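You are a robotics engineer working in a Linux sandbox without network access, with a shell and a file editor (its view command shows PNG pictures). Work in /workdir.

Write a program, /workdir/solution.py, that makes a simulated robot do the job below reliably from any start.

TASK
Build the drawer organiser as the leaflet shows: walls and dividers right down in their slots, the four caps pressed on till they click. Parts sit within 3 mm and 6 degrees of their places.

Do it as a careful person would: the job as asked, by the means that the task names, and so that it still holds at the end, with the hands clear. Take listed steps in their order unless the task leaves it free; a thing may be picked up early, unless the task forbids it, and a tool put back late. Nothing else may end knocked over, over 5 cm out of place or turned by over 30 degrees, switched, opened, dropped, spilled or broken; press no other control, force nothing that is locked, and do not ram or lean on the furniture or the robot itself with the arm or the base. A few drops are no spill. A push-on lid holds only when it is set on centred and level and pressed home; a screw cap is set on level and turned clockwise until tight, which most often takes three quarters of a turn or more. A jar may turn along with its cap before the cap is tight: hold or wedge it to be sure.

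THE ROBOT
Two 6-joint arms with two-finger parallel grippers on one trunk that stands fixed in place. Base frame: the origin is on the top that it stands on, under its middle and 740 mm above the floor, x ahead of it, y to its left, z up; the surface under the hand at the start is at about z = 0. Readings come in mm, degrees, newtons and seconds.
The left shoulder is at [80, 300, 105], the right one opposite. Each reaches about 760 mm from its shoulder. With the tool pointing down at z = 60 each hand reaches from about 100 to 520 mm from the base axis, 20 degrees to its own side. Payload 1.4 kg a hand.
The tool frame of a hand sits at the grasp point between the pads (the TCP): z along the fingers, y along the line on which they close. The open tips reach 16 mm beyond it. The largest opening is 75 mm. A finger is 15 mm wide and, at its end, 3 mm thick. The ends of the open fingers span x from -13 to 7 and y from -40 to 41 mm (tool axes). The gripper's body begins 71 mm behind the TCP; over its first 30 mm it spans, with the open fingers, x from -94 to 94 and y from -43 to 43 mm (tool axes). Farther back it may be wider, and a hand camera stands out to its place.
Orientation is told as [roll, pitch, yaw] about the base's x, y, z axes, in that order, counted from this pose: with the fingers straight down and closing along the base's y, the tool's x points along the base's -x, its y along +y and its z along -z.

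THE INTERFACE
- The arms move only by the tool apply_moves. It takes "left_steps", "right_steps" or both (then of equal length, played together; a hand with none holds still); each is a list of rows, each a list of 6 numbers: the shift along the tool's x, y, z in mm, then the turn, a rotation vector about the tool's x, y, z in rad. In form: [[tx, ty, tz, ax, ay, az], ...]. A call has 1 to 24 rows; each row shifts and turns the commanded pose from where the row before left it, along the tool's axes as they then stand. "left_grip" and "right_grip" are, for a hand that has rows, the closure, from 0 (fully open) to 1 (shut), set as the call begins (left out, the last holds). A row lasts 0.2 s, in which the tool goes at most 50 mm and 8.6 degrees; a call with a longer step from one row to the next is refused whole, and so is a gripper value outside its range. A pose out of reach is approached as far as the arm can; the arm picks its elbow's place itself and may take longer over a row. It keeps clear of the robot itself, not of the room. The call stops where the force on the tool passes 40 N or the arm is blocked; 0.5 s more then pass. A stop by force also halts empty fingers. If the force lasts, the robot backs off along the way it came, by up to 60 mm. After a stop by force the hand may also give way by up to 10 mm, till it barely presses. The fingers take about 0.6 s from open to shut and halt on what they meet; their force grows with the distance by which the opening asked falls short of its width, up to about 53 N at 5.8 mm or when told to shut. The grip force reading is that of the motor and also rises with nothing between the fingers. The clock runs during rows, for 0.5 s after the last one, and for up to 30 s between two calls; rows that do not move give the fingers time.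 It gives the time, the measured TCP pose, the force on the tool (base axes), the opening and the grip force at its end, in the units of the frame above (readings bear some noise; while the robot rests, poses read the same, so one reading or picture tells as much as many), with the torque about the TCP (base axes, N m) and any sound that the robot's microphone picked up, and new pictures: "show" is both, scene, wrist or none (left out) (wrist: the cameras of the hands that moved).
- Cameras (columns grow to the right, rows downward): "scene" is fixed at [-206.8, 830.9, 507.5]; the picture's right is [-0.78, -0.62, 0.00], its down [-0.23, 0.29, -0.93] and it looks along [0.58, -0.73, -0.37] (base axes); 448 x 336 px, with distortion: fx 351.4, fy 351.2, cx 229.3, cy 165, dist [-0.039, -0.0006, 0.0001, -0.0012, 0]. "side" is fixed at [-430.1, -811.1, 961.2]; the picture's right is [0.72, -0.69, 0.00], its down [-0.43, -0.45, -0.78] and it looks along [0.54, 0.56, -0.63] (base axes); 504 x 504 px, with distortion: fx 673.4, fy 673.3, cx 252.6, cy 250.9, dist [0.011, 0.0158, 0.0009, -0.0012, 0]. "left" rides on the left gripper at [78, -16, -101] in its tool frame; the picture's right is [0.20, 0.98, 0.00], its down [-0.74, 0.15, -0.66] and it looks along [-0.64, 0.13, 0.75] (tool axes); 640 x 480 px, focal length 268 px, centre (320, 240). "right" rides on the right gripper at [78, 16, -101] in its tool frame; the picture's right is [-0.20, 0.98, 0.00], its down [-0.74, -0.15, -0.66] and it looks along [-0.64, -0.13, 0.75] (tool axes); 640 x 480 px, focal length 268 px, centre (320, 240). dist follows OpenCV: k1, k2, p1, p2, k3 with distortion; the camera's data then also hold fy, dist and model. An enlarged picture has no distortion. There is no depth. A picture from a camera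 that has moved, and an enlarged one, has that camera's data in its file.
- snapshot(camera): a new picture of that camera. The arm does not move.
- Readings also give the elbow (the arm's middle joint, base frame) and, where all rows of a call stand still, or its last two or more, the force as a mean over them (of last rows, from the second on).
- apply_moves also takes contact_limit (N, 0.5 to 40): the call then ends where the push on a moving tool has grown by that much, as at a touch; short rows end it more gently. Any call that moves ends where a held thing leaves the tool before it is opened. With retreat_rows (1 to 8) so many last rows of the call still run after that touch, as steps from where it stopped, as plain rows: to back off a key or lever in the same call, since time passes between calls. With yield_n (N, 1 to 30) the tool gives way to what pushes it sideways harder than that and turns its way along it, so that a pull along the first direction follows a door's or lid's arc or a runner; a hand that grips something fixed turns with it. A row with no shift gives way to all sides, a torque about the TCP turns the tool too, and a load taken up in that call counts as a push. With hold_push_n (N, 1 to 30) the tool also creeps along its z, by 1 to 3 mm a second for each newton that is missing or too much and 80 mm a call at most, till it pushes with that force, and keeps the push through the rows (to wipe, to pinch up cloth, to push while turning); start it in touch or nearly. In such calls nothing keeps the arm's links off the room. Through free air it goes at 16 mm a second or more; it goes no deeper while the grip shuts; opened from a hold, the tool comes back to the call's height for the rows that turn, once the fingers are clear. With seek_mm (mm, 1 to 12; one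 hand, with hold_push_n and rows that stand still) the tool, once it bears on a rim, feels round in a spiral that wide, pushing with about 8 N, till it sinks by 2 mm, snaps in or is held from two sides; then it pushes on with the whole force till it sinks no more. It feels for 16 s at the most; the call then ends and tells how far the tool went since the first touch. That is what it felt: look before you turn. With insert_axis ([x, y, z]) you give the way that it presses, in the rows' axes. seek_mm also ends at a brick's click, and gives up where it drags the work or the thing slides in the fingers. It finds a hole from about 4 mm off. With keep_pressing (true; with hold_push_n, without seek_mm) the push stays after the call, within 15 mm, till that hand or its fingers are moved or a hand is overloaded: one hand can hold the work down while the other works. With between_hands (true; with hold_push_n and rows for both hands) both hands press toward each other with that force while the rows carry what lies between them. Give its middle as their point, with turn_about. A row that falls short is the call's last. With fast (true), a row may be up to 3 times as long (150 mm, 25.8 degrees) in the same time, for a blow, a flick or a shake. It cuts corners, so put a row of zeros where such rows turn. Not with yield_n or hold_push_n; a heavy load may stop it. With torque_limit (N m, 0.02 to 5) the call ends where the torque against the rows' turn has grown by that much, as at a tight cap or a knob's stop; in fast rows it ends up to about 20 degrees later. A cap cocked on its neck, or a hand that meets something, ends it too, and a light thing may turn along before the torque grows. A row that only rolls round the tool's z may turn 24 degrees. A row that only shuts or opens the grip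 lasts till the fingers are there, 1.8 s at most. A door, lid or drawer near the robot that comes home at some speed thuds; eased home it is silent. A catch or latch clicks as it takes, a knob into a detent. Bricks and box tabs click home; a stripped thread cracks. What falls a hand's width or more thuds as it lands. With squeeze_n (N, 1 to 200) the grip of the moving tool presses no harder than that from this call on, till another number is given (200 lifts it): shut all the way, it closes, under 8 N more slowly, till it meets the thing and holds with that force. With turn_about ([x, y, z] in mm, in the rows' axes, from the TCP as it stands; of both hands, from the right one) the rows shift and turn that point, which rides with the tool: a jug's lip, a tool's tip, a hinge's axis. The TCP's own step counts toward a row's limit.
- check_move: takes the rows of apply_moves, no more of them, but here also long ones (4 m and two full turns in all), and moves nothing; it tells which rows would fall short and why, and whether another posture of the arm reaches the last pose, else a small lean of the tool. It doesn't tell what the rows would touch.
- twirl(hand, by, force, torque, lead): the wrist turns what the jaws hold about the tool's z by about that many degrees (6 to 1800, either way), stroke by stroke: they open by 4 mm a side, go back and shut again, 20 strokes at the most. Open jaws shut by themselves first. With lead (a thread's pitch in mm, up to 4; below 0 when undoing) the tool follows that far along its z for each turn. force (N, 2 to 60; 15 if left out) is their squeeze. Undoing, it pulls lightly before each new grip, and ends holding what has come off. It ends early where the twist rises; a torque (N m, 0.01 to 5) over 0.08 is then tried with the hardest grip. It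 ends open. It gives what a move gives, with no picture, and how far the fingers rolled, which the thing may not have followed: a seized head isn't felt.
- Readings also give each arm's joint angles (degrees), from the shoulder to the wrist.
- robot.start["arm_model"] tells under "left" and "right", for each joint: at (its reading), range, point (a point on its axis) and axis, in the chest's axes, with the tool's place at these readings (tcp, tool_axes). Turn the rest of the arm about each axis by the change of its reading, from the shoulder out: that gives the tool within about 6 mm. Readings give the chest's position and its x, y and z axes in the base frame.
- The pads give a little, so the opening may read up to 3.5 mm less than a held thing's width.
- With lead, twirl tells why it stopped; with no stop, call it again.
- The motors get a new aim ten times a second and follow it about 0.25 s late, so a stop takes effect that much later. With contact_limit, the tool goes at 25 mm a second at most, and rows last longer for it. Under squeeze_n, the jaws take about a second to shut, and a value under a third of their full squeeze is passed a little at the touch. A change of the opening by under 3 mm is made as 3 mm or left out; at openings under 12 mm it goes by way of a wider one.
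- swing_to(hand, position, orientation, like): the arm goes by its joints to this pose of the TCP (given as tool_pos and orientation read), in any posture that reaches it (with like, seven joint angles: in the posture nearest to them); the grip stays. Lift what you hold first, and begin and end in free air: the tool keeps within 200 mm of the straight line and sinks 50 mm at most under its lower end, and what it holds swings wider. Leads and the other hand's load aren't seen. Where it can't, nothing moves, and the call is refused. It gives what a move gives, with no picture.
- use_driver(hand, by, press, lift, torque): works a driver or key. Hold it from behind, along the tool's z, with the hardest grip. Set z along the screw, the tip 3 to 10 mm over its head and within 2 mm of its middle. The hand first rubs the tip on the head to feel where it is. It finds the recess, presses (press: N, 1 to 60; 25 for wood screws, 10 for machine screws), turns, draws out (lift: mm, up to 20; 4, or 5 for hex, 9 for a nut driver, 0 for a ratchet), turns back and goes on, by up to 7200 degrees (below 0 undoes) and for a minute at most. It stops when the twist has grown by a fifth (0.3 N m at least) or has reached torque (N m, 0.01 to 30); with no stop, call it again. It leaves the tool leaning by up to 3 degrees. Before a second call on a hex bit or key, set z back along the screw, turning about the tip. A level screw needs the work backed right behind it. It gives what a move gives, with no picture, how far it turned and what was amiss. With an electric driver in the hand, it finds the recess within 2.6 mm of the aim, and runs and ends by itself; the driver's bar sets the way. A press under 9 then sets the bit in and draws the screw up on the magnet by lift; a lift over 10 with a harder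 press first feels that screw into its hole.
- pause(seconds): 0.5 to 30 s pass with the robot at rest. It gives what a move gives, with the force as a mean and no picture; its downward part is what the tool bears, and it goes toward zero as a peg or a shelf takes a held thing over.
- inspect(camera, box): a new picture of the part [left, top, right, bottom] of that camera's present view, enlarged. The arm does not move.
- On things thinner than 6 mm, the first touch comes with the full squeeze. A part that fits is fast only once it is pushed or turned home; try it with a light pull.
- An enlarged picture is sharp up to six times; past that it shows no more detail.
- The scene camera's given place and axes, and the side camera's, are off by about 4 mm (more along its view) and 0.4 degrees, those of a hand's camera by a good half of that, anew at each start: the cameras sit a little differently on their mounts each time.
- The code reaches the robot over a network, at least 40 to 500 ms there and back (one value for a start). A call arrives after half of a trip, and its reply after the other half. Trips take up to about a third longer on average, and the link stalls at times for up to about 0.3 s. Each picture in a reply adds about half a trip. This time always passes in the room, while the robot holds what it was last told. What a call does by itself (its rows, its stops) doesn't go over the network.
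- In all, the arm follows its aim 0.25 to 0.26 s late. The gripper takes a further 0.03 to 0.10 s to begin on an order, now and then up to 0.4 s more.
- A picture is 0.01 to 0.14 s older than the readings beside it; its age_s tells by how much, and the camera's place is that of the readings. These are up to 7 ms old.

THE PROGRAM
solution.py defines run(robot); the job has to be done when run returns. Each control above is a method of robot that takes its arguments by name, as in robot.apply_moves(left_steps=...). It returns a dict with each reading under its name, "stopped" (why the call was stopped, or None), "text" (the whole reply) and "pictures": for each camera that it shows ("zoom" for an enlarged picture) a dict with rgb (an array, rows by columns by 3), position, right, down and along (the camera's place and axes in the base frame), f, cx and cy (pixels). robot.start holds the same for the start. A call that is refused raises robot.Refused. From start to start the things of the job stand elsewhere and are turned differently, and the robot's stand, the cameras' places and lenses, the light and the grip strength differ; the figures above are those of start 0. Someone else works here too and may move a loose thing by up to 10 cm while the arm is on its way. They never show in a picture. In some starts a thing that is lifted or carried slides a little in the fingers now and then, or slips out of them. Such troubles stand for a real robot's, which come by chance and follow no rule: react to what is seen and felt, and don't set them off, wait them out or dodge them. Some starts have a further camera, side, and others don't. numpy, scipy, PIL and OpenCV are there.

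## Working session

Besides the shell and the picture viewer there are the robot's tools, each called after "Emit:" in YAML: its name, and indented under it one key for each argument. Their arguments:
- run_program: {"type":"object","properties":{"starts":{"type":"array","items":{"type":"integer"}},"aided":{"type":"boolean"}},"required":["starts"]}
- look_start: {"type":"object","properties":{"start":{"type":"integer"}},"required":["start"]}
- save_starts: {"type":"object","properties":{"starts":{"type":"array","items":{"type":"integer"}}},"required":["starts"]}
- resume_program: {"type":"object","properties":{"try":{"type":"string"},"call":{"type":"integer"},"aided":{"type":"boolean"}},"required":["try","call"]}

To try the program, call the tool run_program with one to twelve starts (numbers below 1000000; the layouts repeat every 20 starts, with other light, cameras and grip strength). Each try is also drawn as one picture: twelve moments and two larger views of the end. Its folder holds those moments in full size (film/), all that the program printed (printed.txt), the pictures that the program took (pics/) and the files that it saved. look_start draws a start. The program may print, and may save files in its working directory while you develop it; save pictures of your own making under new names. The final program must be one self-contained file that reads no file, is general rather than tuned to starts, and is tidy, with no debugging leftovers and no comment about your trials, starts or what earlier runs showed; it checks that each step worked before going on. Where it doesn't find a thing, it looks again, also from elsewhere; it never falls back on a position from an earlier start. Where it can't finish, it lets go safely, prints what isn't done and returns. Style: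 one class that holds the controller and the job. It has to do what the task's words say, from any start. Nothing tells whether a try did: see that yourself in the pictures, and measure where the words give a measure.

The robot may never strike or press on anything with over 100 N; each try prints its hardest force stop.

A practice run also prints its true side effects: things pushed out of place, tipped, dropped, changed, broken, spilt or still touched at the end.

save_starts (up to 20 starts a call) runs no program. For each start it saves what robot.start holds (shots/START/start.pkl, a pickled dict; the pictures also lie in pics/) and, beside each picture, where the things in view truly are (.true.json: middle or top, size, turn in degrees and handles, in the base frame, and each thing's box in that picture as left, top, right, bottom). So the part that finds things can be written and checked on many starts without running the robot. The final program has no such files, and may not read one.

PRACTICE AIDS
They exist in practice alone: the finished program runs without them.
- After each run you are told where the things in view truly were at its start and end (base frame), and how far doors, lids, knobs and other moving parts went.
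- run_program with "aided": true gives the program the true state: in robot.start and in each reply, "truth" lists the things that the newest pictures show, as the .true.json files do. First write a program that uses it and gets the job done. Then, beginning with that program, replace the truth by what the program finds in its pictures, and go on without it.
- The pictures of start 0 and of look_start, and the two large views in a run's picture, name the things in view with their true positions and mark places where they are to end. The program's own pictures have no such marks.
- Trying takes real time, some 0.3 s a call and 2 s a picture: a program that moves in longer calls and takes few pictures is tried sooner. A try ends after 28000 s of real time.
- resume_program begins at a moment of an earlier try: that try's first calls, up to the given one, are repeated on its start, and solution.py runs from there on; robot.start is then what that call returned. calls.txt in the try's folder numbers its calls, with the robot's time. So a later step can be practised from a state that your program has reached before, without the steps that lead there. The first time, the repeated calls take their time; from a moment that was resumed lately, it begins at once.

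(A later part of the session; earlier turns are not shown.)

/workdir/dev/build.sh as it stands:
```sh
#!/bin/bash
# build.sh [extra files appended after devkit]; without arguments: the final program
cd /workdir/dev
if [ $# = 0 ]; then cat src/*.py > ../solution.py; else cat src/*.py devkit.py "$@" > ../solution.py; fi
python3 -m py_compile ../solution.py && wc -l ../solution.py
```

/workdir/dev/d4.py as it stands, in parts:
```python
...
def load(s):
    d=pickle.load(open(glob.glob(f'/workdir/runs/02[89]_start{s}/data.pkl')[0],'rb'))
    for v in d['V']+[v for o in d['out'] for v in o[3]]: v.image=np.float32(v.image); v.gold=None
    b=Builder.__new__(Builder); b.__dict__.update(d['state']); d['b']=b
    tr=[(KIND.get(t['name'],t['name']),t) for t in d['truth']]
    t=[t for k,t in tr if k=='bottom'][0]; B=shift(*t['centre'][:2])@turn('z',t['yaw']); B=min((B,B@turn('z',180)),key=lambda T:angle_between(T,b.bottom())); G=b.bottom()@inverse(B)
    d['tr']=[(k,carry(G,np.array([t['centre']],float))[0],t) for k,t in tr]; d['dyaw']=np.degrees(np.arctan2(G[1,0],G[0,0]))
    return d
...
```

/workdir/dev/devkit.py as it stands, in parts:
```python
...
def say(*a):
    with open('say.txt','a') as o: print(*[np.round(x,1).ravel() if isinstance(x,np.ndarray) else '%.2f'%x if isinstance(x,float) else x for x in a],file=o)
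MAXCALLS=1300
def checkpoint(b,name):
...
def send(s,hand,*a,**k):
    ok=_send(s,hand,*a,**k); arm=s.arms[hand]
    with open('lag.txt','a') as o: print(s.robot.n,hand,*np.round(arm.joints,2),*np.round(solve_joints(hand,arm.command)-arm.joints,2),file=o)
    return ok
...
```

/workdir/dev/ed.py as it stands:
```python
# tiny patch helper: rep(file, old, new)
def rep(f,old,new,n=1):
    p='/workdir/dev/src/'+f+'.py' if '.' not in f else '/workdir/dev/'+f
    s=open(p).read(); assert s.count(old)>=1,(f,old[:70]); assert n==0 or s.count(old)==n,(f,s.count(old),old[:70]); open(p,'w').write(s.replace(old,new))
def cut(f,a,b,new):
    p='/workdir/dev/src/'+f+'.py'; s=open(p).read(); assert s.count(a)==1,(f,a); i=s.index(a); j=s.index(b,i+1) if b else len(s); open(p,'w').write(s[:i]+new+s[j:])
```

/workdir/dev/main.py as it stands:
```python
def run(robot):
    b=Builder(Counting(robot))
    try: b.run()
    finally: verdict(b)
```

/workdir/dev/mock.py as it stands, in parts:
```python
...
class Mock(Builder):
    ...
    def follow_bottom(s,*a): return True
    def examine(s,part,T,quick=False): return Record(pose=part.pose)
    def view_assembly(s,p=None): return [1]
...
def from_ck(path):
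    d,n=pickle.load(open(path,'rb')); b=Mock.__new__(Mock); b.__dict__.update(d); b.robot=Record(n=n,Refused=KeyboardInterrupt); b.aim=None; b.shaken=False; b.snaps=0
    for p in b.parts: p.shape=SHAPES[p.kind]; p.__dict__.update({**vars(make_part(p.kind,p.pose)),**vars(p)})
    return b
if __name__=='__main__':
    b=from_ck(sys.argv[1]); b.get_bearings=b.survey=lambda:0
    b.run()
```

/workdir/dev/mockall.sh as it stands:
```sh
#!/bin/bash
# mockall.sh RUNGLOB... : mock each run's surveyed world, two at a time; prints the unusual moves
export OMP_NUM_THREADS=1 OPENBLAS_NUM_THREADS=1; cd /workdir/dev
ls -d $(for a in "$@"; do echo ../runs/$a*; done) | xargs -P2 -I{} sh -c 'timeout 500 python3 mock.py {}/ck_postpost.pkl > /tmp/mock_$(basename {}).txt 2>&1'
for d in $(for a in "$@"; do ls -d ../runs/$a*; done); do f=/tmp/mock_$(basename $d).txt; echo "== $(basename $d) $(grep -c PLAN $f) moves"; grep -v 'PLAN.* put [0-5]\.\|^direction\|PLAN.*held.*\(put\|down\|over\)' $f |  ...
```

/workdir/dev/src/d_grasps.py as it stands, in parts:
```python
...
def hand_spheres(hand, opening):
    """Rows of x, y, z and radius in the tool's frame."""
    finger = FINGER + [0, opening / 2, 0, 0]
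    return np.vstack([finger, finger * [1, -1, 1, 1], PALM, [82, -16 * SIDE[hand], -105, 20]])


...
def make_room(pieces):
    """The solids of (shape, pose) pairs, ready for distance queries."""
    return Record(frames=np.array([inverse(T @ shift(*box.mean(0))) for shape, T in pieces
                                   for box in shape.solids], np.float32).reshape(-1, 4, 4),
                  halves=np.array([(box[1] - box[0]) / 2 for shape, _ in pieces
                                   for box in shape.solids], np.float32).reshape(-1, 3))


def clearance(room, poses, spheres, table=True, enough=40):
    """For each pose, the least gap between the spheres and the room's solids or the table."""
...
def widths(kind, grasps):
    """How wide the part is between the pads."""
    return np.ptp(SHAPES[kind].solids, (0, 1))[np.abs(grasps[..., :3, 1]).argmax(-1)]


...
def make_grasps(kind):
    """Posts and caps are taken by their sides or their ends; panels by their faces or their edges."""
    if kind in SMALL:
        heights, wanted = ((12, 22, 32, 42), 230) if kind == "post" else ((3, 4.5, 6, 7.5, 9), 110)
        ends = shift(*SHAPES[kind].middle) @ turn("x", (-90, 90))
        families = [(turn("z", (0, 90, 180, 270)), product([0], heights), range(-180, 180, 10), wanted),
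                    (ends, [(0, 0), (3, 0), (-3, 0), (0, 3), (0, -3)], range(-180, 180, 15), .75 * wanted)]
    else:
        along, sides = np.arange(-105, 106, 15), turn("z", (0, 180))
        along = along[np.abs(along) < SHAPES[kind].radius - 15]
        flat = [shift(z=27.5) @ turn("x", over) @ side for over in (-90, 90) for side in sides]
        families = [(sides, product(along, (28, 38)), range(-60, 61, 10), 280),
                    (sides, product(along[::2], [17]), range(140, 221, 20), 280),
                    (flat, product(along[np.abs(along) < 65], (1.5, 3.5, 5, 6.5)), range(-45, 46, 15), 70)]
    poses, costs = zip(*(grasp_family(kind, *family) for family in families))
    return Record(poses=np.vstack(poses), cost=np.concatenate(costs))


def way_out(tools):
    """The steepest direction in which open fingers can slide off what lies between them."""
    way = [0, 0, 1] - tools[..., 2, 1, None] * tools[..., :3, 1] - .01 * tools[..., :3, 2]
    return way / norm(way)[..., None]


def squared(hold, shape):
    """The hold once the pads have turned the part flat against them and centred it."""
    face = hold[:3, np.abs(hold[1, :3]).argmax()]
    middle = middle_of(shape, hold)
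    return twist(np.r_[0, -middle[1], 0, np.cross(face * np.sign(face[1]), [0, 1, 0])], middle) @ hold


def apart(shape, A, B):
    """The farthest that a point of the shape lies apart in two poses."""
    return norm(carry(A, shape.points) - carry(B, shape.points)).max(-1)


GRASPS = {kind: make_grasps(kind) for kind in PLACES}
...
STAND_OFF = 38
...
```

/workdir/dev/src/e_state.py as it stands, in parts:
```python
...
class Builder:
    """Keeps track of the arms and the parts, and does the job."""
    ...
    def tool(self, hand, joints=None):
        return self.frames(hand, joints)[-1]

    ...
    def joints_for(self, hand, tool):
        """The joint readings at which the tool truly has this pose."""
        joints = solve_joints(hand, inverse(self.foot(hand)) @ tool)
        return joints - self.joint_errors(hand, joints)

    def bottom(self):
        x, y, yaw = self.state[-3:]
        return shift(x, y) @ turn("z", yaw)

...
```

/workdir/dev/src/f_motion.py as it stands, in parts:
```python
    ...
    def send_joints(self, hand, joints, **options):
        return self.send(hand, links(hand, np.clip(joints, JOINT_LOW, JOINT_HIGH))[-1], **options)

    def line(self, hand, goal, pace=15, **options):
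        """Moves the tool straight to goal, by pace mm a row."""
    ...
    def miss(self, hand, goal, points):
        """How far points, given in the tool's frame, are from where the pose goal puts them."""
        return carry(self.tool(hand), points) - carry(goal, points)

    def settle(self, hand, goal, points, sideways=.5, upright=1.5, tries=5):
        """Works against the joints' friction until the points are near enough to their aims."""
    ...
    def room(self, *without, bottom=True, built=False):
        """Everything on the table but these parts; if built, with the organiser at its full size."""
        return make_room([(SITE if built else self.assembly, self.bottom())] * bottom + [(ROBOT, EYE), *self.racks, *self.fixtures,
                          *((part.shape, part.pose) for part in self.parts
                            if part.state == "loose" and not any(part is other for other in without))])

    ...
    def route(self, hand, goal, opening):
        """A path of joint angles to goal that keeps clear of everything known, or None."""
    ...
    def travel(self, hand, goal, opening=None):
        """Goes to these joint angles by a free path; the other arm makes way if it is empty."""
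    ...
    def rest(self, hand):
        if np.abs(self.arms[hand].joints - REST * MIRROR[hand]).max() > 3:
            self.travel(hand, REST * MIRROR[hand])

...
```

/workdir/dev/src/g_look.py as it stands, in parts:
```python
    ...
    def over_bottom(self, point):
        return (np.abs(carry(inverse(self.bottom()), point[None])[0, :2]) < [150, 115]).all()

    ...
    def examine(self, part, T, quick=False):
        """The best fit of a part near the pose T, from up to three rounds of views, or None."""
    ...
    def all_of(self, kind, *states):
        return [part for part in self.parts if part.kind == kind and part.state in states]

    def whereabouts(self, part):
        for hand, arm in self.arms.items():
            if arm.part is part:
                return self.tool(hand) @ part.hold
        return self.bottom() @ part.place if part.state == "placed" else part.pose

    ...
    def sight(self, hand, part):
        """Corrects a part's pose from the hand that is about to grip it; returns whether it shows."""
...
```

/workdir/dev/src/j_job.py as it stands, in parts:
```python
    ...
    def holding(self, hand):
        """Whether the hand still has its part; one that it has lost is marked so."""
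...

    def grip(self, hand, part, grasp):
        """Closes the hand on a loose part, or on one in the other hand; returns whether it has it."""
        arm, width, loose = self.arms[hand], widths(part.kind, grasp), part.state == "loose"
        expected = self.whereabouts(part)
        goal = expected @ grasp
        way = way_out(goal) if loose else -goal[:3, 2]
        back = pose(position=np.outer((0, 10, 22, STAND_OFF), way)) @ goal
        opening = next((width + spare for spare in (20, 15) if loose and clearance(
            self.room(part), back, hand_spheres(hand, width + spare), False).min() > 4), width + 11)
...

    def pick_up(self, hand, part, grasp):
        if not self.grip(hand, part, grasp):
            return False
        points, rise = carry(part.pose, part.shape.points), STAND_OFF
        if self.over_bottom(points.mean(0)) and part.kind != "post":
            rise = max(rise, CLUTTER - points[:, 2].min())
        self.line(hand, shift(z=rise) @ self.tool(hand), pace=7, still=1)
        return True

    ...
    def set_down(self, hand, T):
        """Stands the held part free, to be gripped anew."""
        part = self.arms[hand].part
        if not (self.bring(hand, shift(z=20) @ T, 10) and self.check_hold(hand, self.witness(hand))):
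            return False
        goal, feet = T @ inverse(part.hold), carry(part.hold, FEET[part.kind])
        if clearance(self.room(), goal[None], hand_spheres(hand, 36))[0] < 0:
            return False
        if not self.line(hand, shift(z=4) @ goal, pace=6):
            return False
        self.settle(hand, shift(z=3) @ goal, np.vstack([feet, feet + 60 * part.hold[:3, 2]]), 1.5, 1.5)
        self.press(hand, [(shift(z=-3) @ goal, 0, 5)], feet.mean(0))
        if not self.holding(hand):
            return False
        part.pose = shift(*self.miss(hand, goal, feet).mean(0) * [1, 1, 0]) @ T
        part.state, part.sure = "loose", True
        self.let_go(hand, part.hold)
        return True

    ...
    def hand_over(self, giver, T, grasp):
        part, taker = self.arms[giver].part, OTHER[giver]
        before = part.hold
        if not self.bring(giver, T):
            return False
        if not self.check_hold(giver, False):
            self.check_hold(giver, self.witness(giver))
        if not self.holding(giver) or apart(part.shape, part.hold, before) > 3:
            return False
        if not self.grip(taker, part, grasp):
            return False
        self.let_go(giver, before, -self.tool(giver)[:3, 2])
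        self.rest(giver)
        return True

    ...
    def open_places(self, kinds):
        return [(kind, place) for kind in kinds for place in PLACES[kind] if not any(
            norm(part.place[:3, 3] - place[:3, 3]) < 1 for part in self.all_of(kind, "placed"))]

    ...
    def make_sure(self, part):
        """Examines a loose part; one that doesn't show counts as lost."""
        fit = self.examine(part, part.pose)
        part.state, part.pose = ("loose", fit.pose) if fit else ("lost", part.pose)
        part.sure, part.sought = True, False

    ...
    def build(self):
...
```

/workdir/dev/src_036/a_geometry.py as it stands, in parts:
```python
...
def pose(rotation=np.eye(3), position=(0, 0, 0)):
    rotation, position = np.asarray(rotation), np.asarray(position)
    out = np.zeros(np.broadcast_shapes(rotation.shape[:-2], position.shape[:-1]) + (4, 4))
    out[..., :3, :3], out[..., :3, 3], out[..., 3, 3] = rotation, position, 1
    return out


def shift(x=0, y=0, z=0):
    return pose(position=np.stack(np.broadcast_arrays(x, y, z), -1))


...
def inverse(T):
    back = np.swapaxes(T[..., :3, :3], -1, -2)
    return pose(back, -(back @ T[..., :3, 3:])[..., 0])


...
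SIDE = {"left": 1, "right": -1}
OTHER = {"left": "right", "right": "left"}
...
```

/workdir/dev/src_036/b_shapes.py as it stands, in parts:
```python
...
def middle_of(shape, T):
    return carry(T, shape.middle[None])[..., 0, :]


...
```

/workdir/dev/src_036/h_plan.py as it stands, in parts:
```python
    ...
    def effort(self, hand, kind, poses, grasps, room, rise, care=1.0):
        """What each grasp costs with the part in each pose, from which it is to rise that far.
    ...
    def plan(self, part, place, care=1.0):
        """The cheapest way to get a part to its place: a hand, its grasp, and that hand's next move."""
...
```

```bash
cd /workdir/dev; cat > /tmp/e1.py <<'EOF'
from ed import *
cut('j_job','    def grip(self, hand, part, grasp):','    def pick_up(', '''    def free_opening(self, hand, tools, width, most, room):
        """The opening, up to most over this width, that leaves the fingers space on both sides."""
        return width + max(range(11, most + 1, 3), key=lambda spare: spare / 100 + min(
            spare / 2, clearance(room, tools, hand_spheres(hand, width + spare), False).min()))

    def grip(self, hand, part, grasp):
        """Closes the hand on a loose part, or on one in the other hand; returns whether it has it."""
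        arm, width, loose = self.arms[hand], widths(part.kind, grasp), part.state == "loose"
        expected = self.whereabouts(part)
        goal = expected @ grasp
        way = way_out(goal) if loose else -goal[:3, 2]
        back = pose(position=np.outer((0, 10, 22, STAND_OFF), way)) @ goal
        opening = self.free_opening(hand, back, width, 20 if loose else 11, self.room(part))
        if not self.travel(hand, self.joints_for(hand, back[-1]), opening):
            return False
        if not loose and not self.holding(OTHER[hand]):
            return False
        if not self.sight(hand, part) and not part.failures:
            part.sure = False
            return False
        if apart(part.shape, part.pose, expected) > 7:
            return False
        goal, tip = part.pose @ grasp, np.array([[0, 0, 12]])
        if self.line(hand, shift(*way * 16) @ goal, pace=10):
            self.settle(hand, shift(*way * 16) @ goal, tip, 2, 3)
            if self.line(hand, goal, pace=6):
                self.settle(hand, goal, tip, 1, .8)
                say("grip miss", self.miss(hand, goal, tip))
                self.send(hand, still=6, opening=0)
        say("width", float(arm.opening))
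        hold = inverse(self.tool(hand)) @ part.pose
        if abs(arm.opening + .9 - width) > 1:
            self.let_go(hand, part, hold)
            part.sure = False
            return False
        arm.part, part.state, part.hold, part.checked = part, "held", squared(hold, part.shape), False
        return True

    def let_go(self, hand, part, hold):
        """Takes the strain off the joints, opens and draws back until the part is left behind.
        Unless the other hand has it, the fingers then shut to feel that it hasn't come along."""
        arm, passed = self.arms[hand], self.arms[OTHER[hand]].part is part
        self.send_joints(hand, [arm.joints])
        arm.part, tool = None, self.tool(hand)
        way = -tool[:3, 2] if passed else way_out(tool)
        steps = pose(position=np.outer(np.arange(0, 90, 6), way)) @ tool
        gaps = clearance(make_room([(part.shape, tool @ hold)]), steps, hand_spheres(hand, 0), False, 10)
        goal = steps[6 + gaps[6:].argmax()]
        opening = self.free_opening(hand, steps[:7], widths(part.kind, inverse(hold)),
                                    11 if passed else 32, self.room(part))
        for further in (0, 12, 24):
            self.send(hand, still=3, opening=opening)
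            self.line(hand, shift(*way * further) @ goal, pace=7, still=1)
            if passed or self.send(hand, still=4, opening=0) and arm.opening < 3:
                return
            say("CAME ALONG", float(arm.opening))
            self.shaken = True

''')
rep('j_job','self.let_go(hand, part.hold)','self.let_go(hand, part, part.hold)',3)
rep('j_job','self.let_go(giver, before, -self.tool(giver)[:3, 2])','self.let_go(giver, part, before)')
EOF
cp -r src src_037; python3 /tmp/e1.py 2>&1 || (cp /tmp/e1.py e_tmp.py; python3 e_tmp.py); grep -n "let_go" src/*.py; cat dbg.py | head -30
```

```text
Traceback (most recent call last):
  File "/tmp/e1.py", line 1, in <module>
    from ed import *
ModuleNotFoundError: No module named 'ed'
src/j_job.py:47:            self.let_go(hand, part, hold)
src/j_job.py:53:    def let_go(self, hand, part, hold):
src/j_job.py:105:        self.let_go(hand, part, part.hold)
src/j_job.py:122:            self.let_go(hand, part, part.hold)
src/j_job.py:135:        self.let_go(giver, part, before)
src/j_job.py:161:                self.let_go(hand, part, part.hold)
import glob,pickle,os,time
HERE=os.path.dirname(os.path.abspath('/workdir/dev/dbg.py'))
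SRC='/tmp/all_src%d.py'%(os.getpid()%2 if 0 else os.getpid()); open(SRC,'w').write(''.join(open(f).read() for f in sorted(glob.glob('/workdir/dev/src/*.py'))))
exec(compile(open(SRC).read(),SRC,'exec')); import atexit; atexit.register(os.remove,SRC)
np.set_printoptions(precision=2,suppress=True,linewidth=190); cv2.setNumThreads(1)
def canvas(v,k=1,g=.7): return cv2.resize(np.uint8(255*np.clip(v.image[...,::-1]/255.,0,1)**g),None,fx=k,fy=k,interpolation=cv2.INTER_CUBIC)
def draw(v,pieces,k=1,img=None,col=(0,255,0),r=6):
    if img is None: img=canvas(v,k)
    for i,(sh,T) in enumerate(pieces):
        ix=visible_edges(v,sh,T,pieces[:i]+pieces[i+1:])
        for u in project(v,carry(T,sh.points[ix]))[0]: cv2.circle(img,tuple(np.int32(((u+.5)*k-.5)*8)),r,col,-1,cv2.LINE_AA,3)
    return img
def grid(ims,cols,out='/workdir/dev/m.png',size=None):
    if size: ims=[cv2.resize(i,size,interpolation=cv2.INTER_AREA) for i in ims]
    ims=list(ims)
    while len(ims)%cols: ims.append(ims[0]*0)
    cv2.imwrite(out,np.vstack([np.hstack(ims[i:i+cols]) for i in range(0,len(ims),cols)]))
def survey(s): return pickle.load(open(glob.glob(f'/workdir/runs/00[78]_start{s}/log.pkl')[0],'rb'))
def plane(v,T,x0,x1,y0,y1,k):
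    X,Y=np.meshgrid(np.arange(x0,x1,1/k),np.arange(y1,y0,-1/k)); u=project(v,carry(T,np.dstack([X,Y,0*X])))[0]
    return cv2.remap(canvas(v),np.float32(u),None,cv2.INTER_CUBIC)
```

```bash
cd /workdir/dev; rm -f e_tmp.py; export OMP_NUM_THREADS=1 OPENBLAS_NUM_THREADS=1; cat > t.py <<'EOF'
from mock import *
b=from_ck('../runs/037_start170/ck_capcap.pkl')
caps=b.all_of('cap','loose')
for c in caps: print(c.pose[:3,3], np.degrees(np.arccos(c.pose[2,2])))
c=[c for c in caps if c.pose[2,2]<-.9][0]
print(c.pose, b.bottom()[:3,3], b.state[-1])
room=b.room(c); G=GRASPS['cap']
for care in (1,.3):
    for h in SIDE:
        e=b.effort(h,'cap',c.pose[None],G.poses,room,STAND_OFF,care)[0]
        print(care,h,np.isfinite(e).sum(), (e+G.cost).min())
    for k,pl in b.open_places(['cap']):
        p=b.plan(c,pl,care); print(pl[:2,3],p.cost,p.move)
for x,y in product((250,330,400,450,490,526),(0,150,270)):
    T=shift(x,y,c.pose[2,3])@pose(c.pose[:3,:3])
    print(x,y,[(h,int(np.isfinite(e).sum()),round((e+G.cost).min(),1)) for care in (1,.3) for h in SIDE for e in [b.effort(h,'cap',T[None],G.poses,make_room([]),STAND_OFF,care)[0]]])
EOF
python3 t.py
```

```text
[377.7  236.39  24.33] 139.13583214475136
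[470.22 171.23  18.7 ] 0.46174207189825855
[525.99 270.09   9.13] 176.57095954901783
[494.16  94.91  17.07] 40.713134350655835
[[  1.     0.02   0.02 525.99]
 [  0.02  -1.     0.06 270.09]
 [  0.02  -0.06  -1.     9.13]
 [  0.     0.     0.     1.  ]] [ 332.13 -110.87    0.  ] 550.5109023593197
1 left 0 inf
1 right 0 inf
[123.  88.] inf None
[-123.   88.] inf None
[-123.  -88.] inf None
[123. -88.] inf None
0.3 left 0 inf
0.3 right 0 inf
[123.  88.] inf None
[-123.   88.] inf None
[-123.  -88.] inf None
[123. -88.] inf None
250 0 [('left', 0, np.float64(inf)), ('right', 0, np.float64(inf)), ('left', 0, np.float64(inf)), ('right', 1, np.float64(5.3))]
250 150 [('left', 0, np.float64(inf)), ('right', 0, np.float64(inf)), ('left', 0, np.float64(inf)), ('right', 0, np.float64(inf))]
250 270 [('left', 0, np.float64(inf)), ('right', 0, np.float64(inf)), ('left', 1, np.float64(5.3)), ('right', 0, np.float64(inf))]
330 0 [('left', 0, np.float64(inf)), ('right', 0, np.float64(inf)), ('left', 0, np.float64(inf)), ('right', 1, np.float64(5.4))]
330 150 [('left', 0, np.float64(inf)), ('right', 0, np.float64(inf)), ('left', 1, np.float64(6.5)), ('right', 0, np.float64(inf))]
330 270 [('left', 0, np.float64(inf)), ('right', 0, np.float64(inf)), ('left', 1, np.float64(5.3)), ('right', 0, np.float64(inf))]
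400 0 [('left', 0, np.float64(inf)), ('right', 0, np.float64(inf)), ('left', 0, np.float64(inf)), ('right', 1, np.float64(5.6))]
400 150 [('left', 0, np.float64(inf)), ('right', 0, np.float64(inf)), ('left', 1, np.float64(5.8)), ('right', 0, np.float64(inf))]
400 270 [('left', 0, np.float64(inf)), ('right', 0, np.float64(inf)), ('left', 1, np.float64(5.3)), ('right', 0, np.float64(inf))]
450 0 [('left', 0, np.float64(inf)), ('right', 0, np.float64(inf)), ('left', 0, np.float64(inf)), ('right', 0, np.float64(inf))]
450 150 [('left', 0, np.float64(inf)), ('right', 0, np.float64(inf)), ('left', 1, np.float64(5.6)), ('right', 0, np.float64(inf))]
450 270 [('left', 0, np.float64(inf)), ('right', 0, np.float64(inf)), ('left', 1, np.float64(5.4)), ('right', 0, np.float64(inf))]
490 0 [('left', 0, np.float64(inf)), ('right', 0, np.float64(inf)), ('left', 0, np.float64(inf)), ('right', 0, np.float64(inf))]
490 150 [('left', 0, np.float64(inf)), ('right', 0, np.float64(inf)), ('left', 1, np.float64(5.6)), ('right', 0, np.float64(inf))]
490 270 [('left', 0, np.float64(inf)), ('right', 0, np.float64(inf)), ('left', 1, np.float64(5.5)), ('right', 0, np.float64(inf))]
526 0 [('left', 0, np.float64(inf)), ('right', 0, np.float64(inf)), ('left', 0, np.float64(inf)), ('right', 0, np.float64(inf))]
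526 150 [('left', 0, np.float64(inf)), ('right', 0, np.float64(inf)), ('left', 1, np.float64(7.0)), ('right', 0, np.float64(inf))]
526 270 [('left', 0, np.float64(inf)), ('right', 0, np.float64(inf)), ('left', 1, np.float64(5.8)), ('right', 0, np.float64(inf))]
```

```bash
cd /workdir/dev; export OMP_NUM_THREADS=1 OPENBLAS_NUM_THREADS=1; python3 - <<'EOF'
from ed import *
rep('d_grasps','else ((3, 4.5, 6, 7.5, 9), 110)','else (np.arange(0, 10, 1.5), 110)')
EOF
python3 t.py | sed 's/np.float64//g' | tail -32
```

```text
 [  0.02  -0.06  -1.     9.13]
 [  0.     0.     0.     1.  ]] [ 332.13 -110.87    0.  ] 550.5109023593197
1 left 0 inf
1 right 0 inf
[123.  88.] inf None
[-123.   88.] inf None
[-123.  -88.] inf None
[123. -88.] inf None
0.3 left 0 inf
0.3 right 0 inf
[123.  88.] inf None
[-123.   88.] inf None
[-123.  -88.] inf None
[123. -88.] inf None
250 0 [('left', 8, (2.3)), ('right', 7, (2.1)), ('left', 20, (2.3)), ('right', 20, (2.1))]
250 150 [('left', 9, (2.1)), ('right', 4, (2.7)), ('left', 23, (2.1)), ('right', 12, (2.7))]
250 270 [('left', 13, (2.1)), ('right', 0, (inf)), ('left', 29, (2.1)), ('right', 0, (inf))]
330 0 [('left', 6, (2.5)), ('right', 7, (2.2)), ('left', 11, (2.5)), ('right', 15, (2.2))]
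330 150 [('left', 10, (2.2)), ('right', 0, (inf)), ('left', 25, (2.2)), ('right', 3, (4.2))]
330 270 [('left', 13, (2.1)), ('right', 0, (inf)), ('left', 30, (2.1)), ('right', 0, (inf))]
400 0 [('left', 3, (2.7)), ('right', 5, (2.4)), ('left', 7, (2.7)), ('right', 11, (2.4))]
400 150 [('left', 11, (2.2)), ('right', 0, (inf)), ('left', 26, (2.2)), ('right', 1, (6.1))]
400 270 [('left', 13, (2.1)), ('right', 0, (inf)), ('left', 29, (2.1)), ('right', 0, (inf))]
450 0 [('left', 0, (inf)), ('right', 2, (2.8)), ('left', 3, (3.6)), ('right', 8, (2.8))]
450 150 [('left', 11, (2.4)), ('right', 0, (inf)), ('left', 23, (2.4)), ('right', 0, (inf))]
450 270 [('left', 12, (2.2)), ('right', 0, (inf)), ('left', 27, (2.2)), ('right', 0, (inf))]
490 0 [('left', 0, (inf)), ('right', 0, (inf)), ('left', 3, (5.1)), ('right', 6, (4.5))]
490 150 [('left', 7, (2.4)), ('right', 0, (inf)), ('left', 19, (2.4)), ('right', 0, (inf))]
490 270 [('left', 11, (2.3)), ('right', 0, (inf)), ('left', 27, (2.3)), ('right', 0, (inf))]
526 0 [('left', 0, (inf)), ('right', 0, (inf)), ('left', 4, (5.1)), ('right', 2, (4.4))]
526 150 [('left', 2, (2.9)), ('right', 0, (inf)), ('left', 13, (2.9)), ('right', 0, (inf))]
526 270 [('left', 7, (2.6)), ('right', 0, (inf)), ('left', 21, (2.6)), ('right', 0, (inf))]
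```

```bash
cd /workdir/dev; export OMP_NUM_THREADS=1 OPENBLAS_NUM_THREADS=1; python3 top.py ../runs/037_start170/ck_capcap.pkl; ls -la m.png; cat top.py
```

```text
-rw-r--r-- 1 agent agent 35164 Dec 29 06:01 m.png
# top view of a builder's world
from mock import *
def top(b,k=1.0,extra=()):
    W,H=int(1300*k),int(750*k); img=np.full((H,W,3),255,np.uint8)
    def px(p): return np.int32(np.c_[(650-p[:,1])*k,(780-p[:,0])*k])
    pieces=[(b.assembly,b.bottom(),(200,100,0)),(ROBOT,EYE,(0,0,0))]+[(s,T,(0,120,120)) for s,T in b.racks]+[(s,T,(160,160,160)) for s,T in b.fixtures]+[(p.shape,p.pose,(0,0,220) if p.kind=='cap' else (0,130,0)) for p in b.parts if p.state=='loose']+list(extra)
    for s,T,c in pieces:
        for box in s.solids: cv2.polylines(img,[cv2.convexHull(px(carry(T,corners_of(box))))],True,c,1)
    return img
if __name__=='__main__': cv2.imwrite('m.png',top(from_ck(sys.argv[1])))
```

View /workdir/dev/m.png

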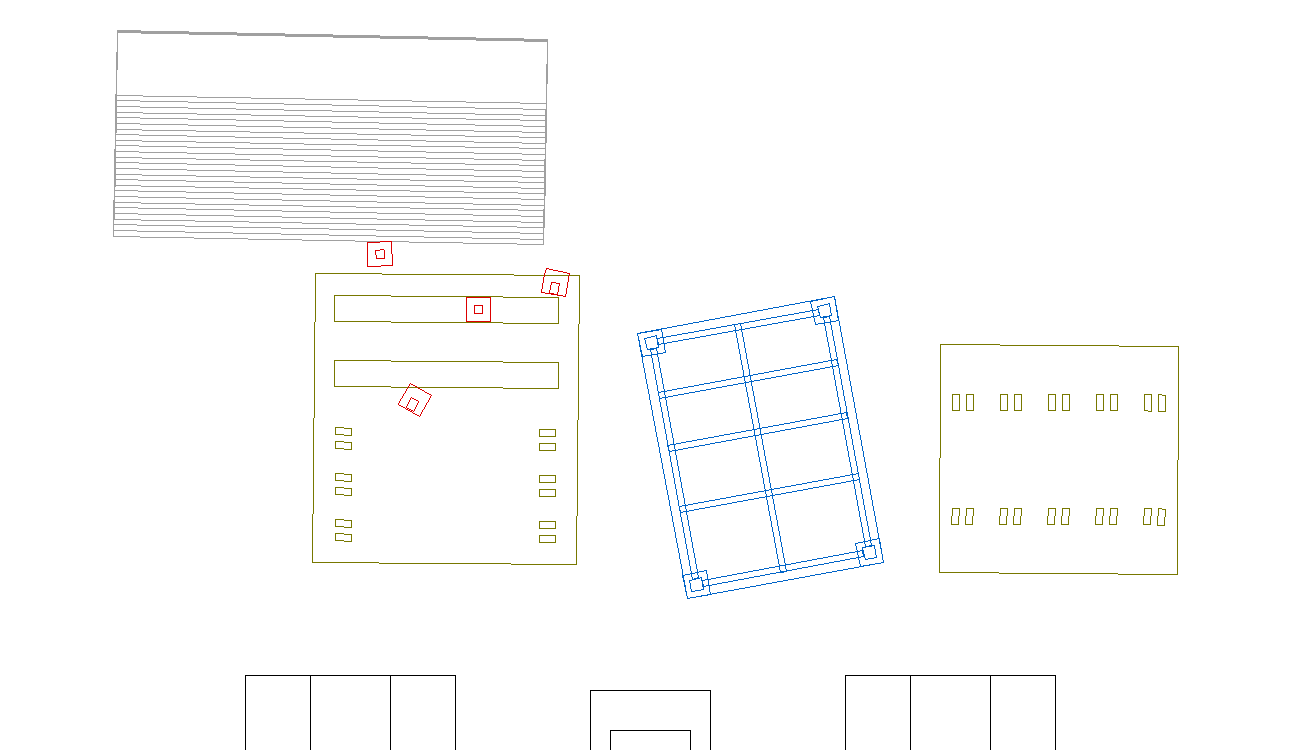

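```bash
cd /workdir/dev; export OMP_NUM_THREADS=1 OPENBLAS_NUM_THREADS=1; timeout 550 python3 mock.py ../runs/037_start170/ck_capcap.pkl 2>&1 | cut -c1-130 | tail -30
```

```text
Traceback (most recent call last):
  File "/workdir/dev/mock.py", line 39, in <module>
    b.run()
    ~~~~~^^
  File "/tmp/all_src4239.py", line 2353, in run
    self.build()
    ~~~~~~~~~~^^
  File "/tmp/all_src4239.py", line 2336, in build
    self.choose_direction()
    ~~~~~~~~~~~~~~~~~~~~~^^
  File "/tmp/all_src4239.py", line 2182, in choose_direction
    costs.append(sum(min(self.plan(self.all_of(kind, "loose")[0], place).cost, 50)
                 ~~~^^^^^^^^^^^^^^^^^^^^^^^^^^^^^^^^^^^^^^^^^^^^^^^^^^^^^^^^^^^^^^
  File "/tmp/all_src4239.py", line 2182, in <genexpr>
    costs.append(sum(min(self.plan(self.all_of(kind, "loose")[0], place).cost, 50)
                                   ~~~~~~~~~~~~~~~~~~~~~~~~~~^^^
IndexError: list index out of range
```

```bash
cd /workdir/dev; export OMP_NUM_THREADS=1 OPENBLAS_NUM_THREADS=1; python3 - <<'EOF'
from ed import *
rep('mock.py',"b.get_bearings=b.survey=lambda:0\n","b.get_bearings=b.survey=lambda:0\n    if 'postpost' not in sys.argv[1]: b.choose_direction=b.draw_bottom=lambda:0\n")
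EOF
timeout 550 python3 mock.py ../runs/037_start170/ck_capcap.pkl 2>&1 | cut -c1-130 | tail -30
```

```text
PLAN 704 cap loose [494.  95.  17.] -> [-123.  -88.] left put 5.18  cpu 1
PLAN 712 cap held [494.  95.  17.] -> [-123.  -88.] left put 4.25  cpu 1
PLAN 728 cap loose [470. 171.  19.] -> [-123.   88.] left set down 9.67  cpu 4
PLAN 736 cap held [470. 171.  19.] -> [-123.   88.] left set down 7.54  cpu 7
PLAN 744 cap loose [172. 201.   8.] -> [-123.   88.] right put 3.01  cpu 7
PLAN 752 cap held [172. 201.   8.] -> [-123.   88.] right put 1.48  cpu 7
PLAN 768 cap loose [378. 236.  24.] -> [123. -88.] left hand over 15.73  cpu 11
PLAN 776 cap held [378. 236.  24.] -> [123. -88.] left hand over 12.88  cpu 14
PLAN 787 cap held [424. -49. 195.] -> [123. -88.] right put 1.46  cpu 14
NUDGE 18.09 [-8.5 89.6  0. ] 101.00 99.46 101.08 cpu 16
PLAN 814 cap loose [517. 360.   9.] -> [123.  88.] left hand over 15.84  cpu 19
PLAN 821 cap held [517. 360.   9.] -> [123.  88.] left hand over 12.69  cpu 21
PLAN 832 cap held [297. -45. 200.] -> [123.  88.] right put 1.59  cpu 21
The organiser is built.
```

```bash
cd /workdir/runs/037_start160; grep -n '^panel' say.txt | cut -c1-120; ls v*panel.pkl; cd /workdir/dev; cat d5.py | head -30; python3 - <<'EOF'
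import pickle,glob
for f in sorted(glob.glob('/workdir/runs/037_start160/v*panel.pkl'))[:1]:
    d=pickle.load(open(f,'rb'))
    for t in d['truth']: print(t)
EOF
```

```text
from d4 import *
kind=sys.argv[1]; ims=[]
for s in map(int,sys.argv[2:]):
    d=load(s); b=d['b']; r=np.random.default_rng(0); F=[]; o=''; K=known(b)+[(SHAPES['post'],shift(*c)@turn('z',t['yaw'])@shift(z=-23)) for k,c,t in d['tr'] if k=='post' and t['tilt']<5 and kind=='cap']
    for k,p,w,vs in d['out']:
        if k!=kind: continue
        f=find_small(vs,k,p,10 if k=='post' else 4,K,r); m=carry(f.pose,SHAPES[k].middle[None])[0]
        _,c,t=min([x for x in d['tr'] if x[0]==k],key=lambda x:norm(x[1]-m)); e=norm(c-m); tilt=np.degrees(np.arccos(f.pose[2,2]))
        dup=[g for g,n in F if norm(n-m)<12]; F.append((f,m))
        if kind=='post':
            if dup and angle_between(dup[0].pose,f.pose)>8: o+=' [DIFF %.0f q %.2f/%.2f mg %.0f/%.0f]'%(angle_between(dup[0].pose,f.pose),dup[0].quality,f.quality,dup[0].margin,f.margin)
            elif e>8: o+=' [far q %.2f col %.2f]'%(f.quality,f.colour)
            elif not dup: o+=' %.2f/%.0f'%(f.quality,f.margin)
        else:
            if f.colour<.5: continue
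            DBG.clear(); judge(vs,k,f.pose,K); o+=' | '+','.join('%.0f'%(x*1000) for x in DBG)+' q%.2f c%.2f m%.0f '%(f.quality,f.colour,f.margin)+('dz%.1f t%.0f/%d'%(m[2]-c[2],tilt,t['tilt']) if e<12 else 'z%.0f t%.0f'%(m[2],tilt))
            if f.colour>.5 and (f.quality<.75 or (e<12 and abs(tilt-t['tilt'])>5)): ims+=[crop(v,SHAPES[k],f.pose) for v in vs[:2]]
    print(s,o)
if ims: grid(ims[:40],8)ls: cannot access 'v*panel.pkl': No such file or directory
```

```bash
cd /workdir/dev; export OMP_NUM_THREADS=1 OPENBLAS_NUM_THREADS=1; python3 - <<'EOF'
from ed import *
rep('j_job','''        """Examines a loose part; one that doesn't show counts as lost."""
        fit = self.examine(part, part.pose)
        part.state, part.pose = ("loose", fit.pose) if fit else ("lost", part.pose)
''','''        """Examines a loose part. One that doesn't show, or is still doubtful after failed moves,
        counts as lost."""
        fit = self.examine(part, part.pose)
        found = fit and (fit.sure or part.sought or part.failures < 2)
        part.state, part.pose = ("loose", fit.pose) if found else ("lost", part.pose)
''')
rep('devkit.py','MAXCALLS=1300','MAXCALLS=1450')
EOF
cat > drops.py <<'EOF'
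# practice only: opens the gripper once in mid-carry to exercise the recovery
DROPS={180:('long wall',1,.45),182:('long wall',2,1.),195:('short wall',1,.6),197:('short wall',2,1.),
       181:('long divider',1,.55),183:('long divider',1,.93),184:('cross divider',1,.6),185:('cross divider',2,.92),
       186:('cap',2,1.),187:('post',3,1.)}
START=int(os.getcwd().split('start')[-1]); SEEN=[]
_bring=Builder.bring
def bring(s,hand,T,spare=0):
    kind,nth,share=DROPS.get(START,(None,0,0)); part=s.arms[hand].part
    if part.kind==kind and s.over_bottom(T[:3,3]) and not any(p is part for p in SEEN):
        SEEN.append(part)
        if len(SEEN)==nth:
            path=s.route(hand,s.joints_for(hand,shift(z=12)@T@inverse(part.hold)),s.arms[hand].opening)
            if path is not None:
                s.rest(OTHER[hand]); n=max(1,int(share*len(path))); s.send_joints(hand,np.vstack([path[:n:3],path[n-1]]))
                say('INJECT',s.robot.n,kind,middle_of(part.shape,s.whereabouts(part)))
                s.send(hand,still=3,opening=s.arms[hand].opening+14); s.send(hand,still=3,opening=0)
                return s.holding(hand) and False
    return _bring(s,hand,T,spare)
Builder.bring=bring
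EOF
./build.sh main.py drops.py; N=6 ./mockall.sh 037_start16[019] 037_start17[19] 2>&1 | tail -40
```

```text
2449 ../solution.py
== 037_start160 32 moves
 self.make_sure(part)
 ~~~~~~~~~~~~~~^^^^^^
 File "/tmp/all_src4310.py", line 2215, in make_sure
 found = fit and (fit.sure or part.sought or part.failures < 2)
 ^^^^^^^^
AttributeError: 'types.SimpleNamespace' object has no attribute 'sure'
== 037_start161 32 moves
The organiser is built.
== 037_start169 33 moves
 self.make_sure(part)
 ~~~~~~~~~~~~~~^^^^^^
 File "/tmp/all_src4315.py", line 2215, in make_sure
 found = fit and (fit.sure or part.sought or part.failures < 2)
 ^^^^^^^^
AttributeError: 'types.SimpleNamespace' object has no attribute 'sure'
== 037_start171 34 moves
PLAN 254 post loose [369. 219. 21.] -> [-123. 88.] left hand over 14.60 cpu 11
PLAN 282 post loose [366. 276. 25.] -> [123. 88.] left hand over 13.43 cpu 16
The organiser is built.
== 037_start179 36 moves
 self.make_sure(part)
 ~~~~~~~~~~~~~~^^^^^^
 File "/tmp/all_src4323.py", line 2215, in make_sure
 found = fit and (fit.sure or part.sought or part.failures < 2)
 ^^^^^^^^
AttributeError: 'types.SimpleNamespace' object has no attribute 'sure'
```

```bash
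cd /workdir/dev; sed -i 's/return Record(pose=part.pose)/return Record(pose=part.pose,sure=True)/' mock.py; N=5 ./mockall.sh 037_start16[09] 037_start179 2>&1 | tail -20
```

```text
== 037_start160 35 moves
PLAN 412 cap loose [448. 230. 18.] -> [123. -88.] left set down 8.87 cpu 12
PLAN 475 cap loose [498. 162. 13.] -> [-123. 88.] left hand over 15.92 cpu 20
The organiser is built.
== 037_start169 35 moves
PLAN 214 post loose [461. 96. 12.] -> [-123. -88.] left hand over 10.95 cpu 14
PLAN 434 cap loose [458. 355. 19.] -> [123. 88.] left set down 9.09 cpu 26
The organiser is built.
== 037_start179 38 moves
PLAN 271 post loose [420. 267. 27.] -> [-123. -88.] right set down 9.43 cpu 20
PLAN 303 post loose [456. 221. 14.] -> [123. 88.] left hand over 11.06 cpu 30
PLAN 335 post loose [409. 458. 28.] -> [123. -88.] left hand over 16.46 cpu 35
Stopped: no progress after many tries
Not done: cap
```

```bash
cd /workdir/dev; tail -12 /tmp/mock_037_start179.txt | cut -c1-130; export OMP_NUM_THREADS=1 OPENBLAS_NUM_THREADS=1; cat > t.py <<'EOF'
from mock import *
b=from_ck('../runs/037_start179/ck_postpost.pkl')
for c in b.all_of('cap','loose','lost'): print(c.state,c.sure,c.pose[:3,3], np.degrees(np.arccos(c.pose[2,2])))
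EOF
python3 t.py; grep 'examine cap' ../runs/037_start179/say.txt
```

```text
PLAN 508 cross divider loose [ 336. -286.    9.] -> [-16.   0.] right put 2.47  cpu 42
PLAN 515 cross divider held [ 336. -286.    9.] -> [-16.   0.] right put 1.37  cpu 42
PLAN 530 cross divider loose [ 341. -334.    9.] -> [45.8  0. ] right put 2.19  cpu 42
PLAN 537 cross divider held [ 341. -334.    9.] -> [45.8  0. ] right put 1.25  cpu 43
PLAN 553 cap loose [463. 395.  20.] -> [-123.   88.] left put 5.63  cpu 43
PLAN 561 cap held [463. 395.  20.] -> [-123.   88.] left put 2.56  cpu 43
PLAN 578 cap loose [466. 271.  19.] -> [-123.  -88.] left put 4.81  cpu 44
PLAN 586 cap held [466. 271.  19.] -> [-123.  -88.] left put 1.86  cpu 44
PLAN 602 cap loose [464. 333.  20.] -> [123.  88.] left put 3.75  cpu 45
PLAN 609 cap held [464. 333.  20.] -> [123.  88.] left put 1.35  cpu 45
Stopped: no progress after many tries
Not done: cap
loose True [465.68 271.22  19.42] 1.003301390081694
loose True [462.81 394.69  20.47] 1.531900905667332
loose False [465.46 456.31  18.82] 86.53584409858188
loose False [463.93 332.93  20.16] 0.8142978701210511
examine cap [465.7 271.2  19.6] q 0.77 mg 123.78 col 0.88 tilt 1.00
examine cap [ 283.7 -149.6   15. ] q 0.18 mg 4.94 col 0.31 tilt 92.41
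examine cap [ 348.4 -132.    23.2] q 0.27 mg 1.82 col 0.34 tilt 70.20
examine cap [463.9 332.9  20.4] q 0.64 mg 85.99 col 0.68 tilt 0.81
examine cap [462.8 394.7  20.7] q 0.76 mg 118.90 col 0.90 tilt 1.53
examine cap [ 357.4 -138.8   12.5] q 0.22 mg 1.24 col 0.31 tilt 83.44
examine cap [ 247.3 -160.6   23.7] q 0.18 mg 4.70 col 0.31 tilt 90.03
examine cap [ 277.2 -156.    25.5] q 0.20 mg 1.84 col 0.31 tilt 104.71
examine cap [ 386.1 -131.5   15.6] q 0.09 mg 1.43 col 0.32 tilt 50.07
examine cap [ 321.6 -135.9   15.5] q 0.21 mg 2.88 col 0.60 tilt 108.38
examine cap [465.7 456.3  18.8] q 0.65 mg 12.19 col 0.55 tilt 86.54
examine cap [463.4 456.   18.9] q 0.71 mg 86.61 col 0.77 tilt 1.83
examine cap [464.9 331.4  18.1] q 0.86 mg 123.49 col 0.87 tilt 2.25
```

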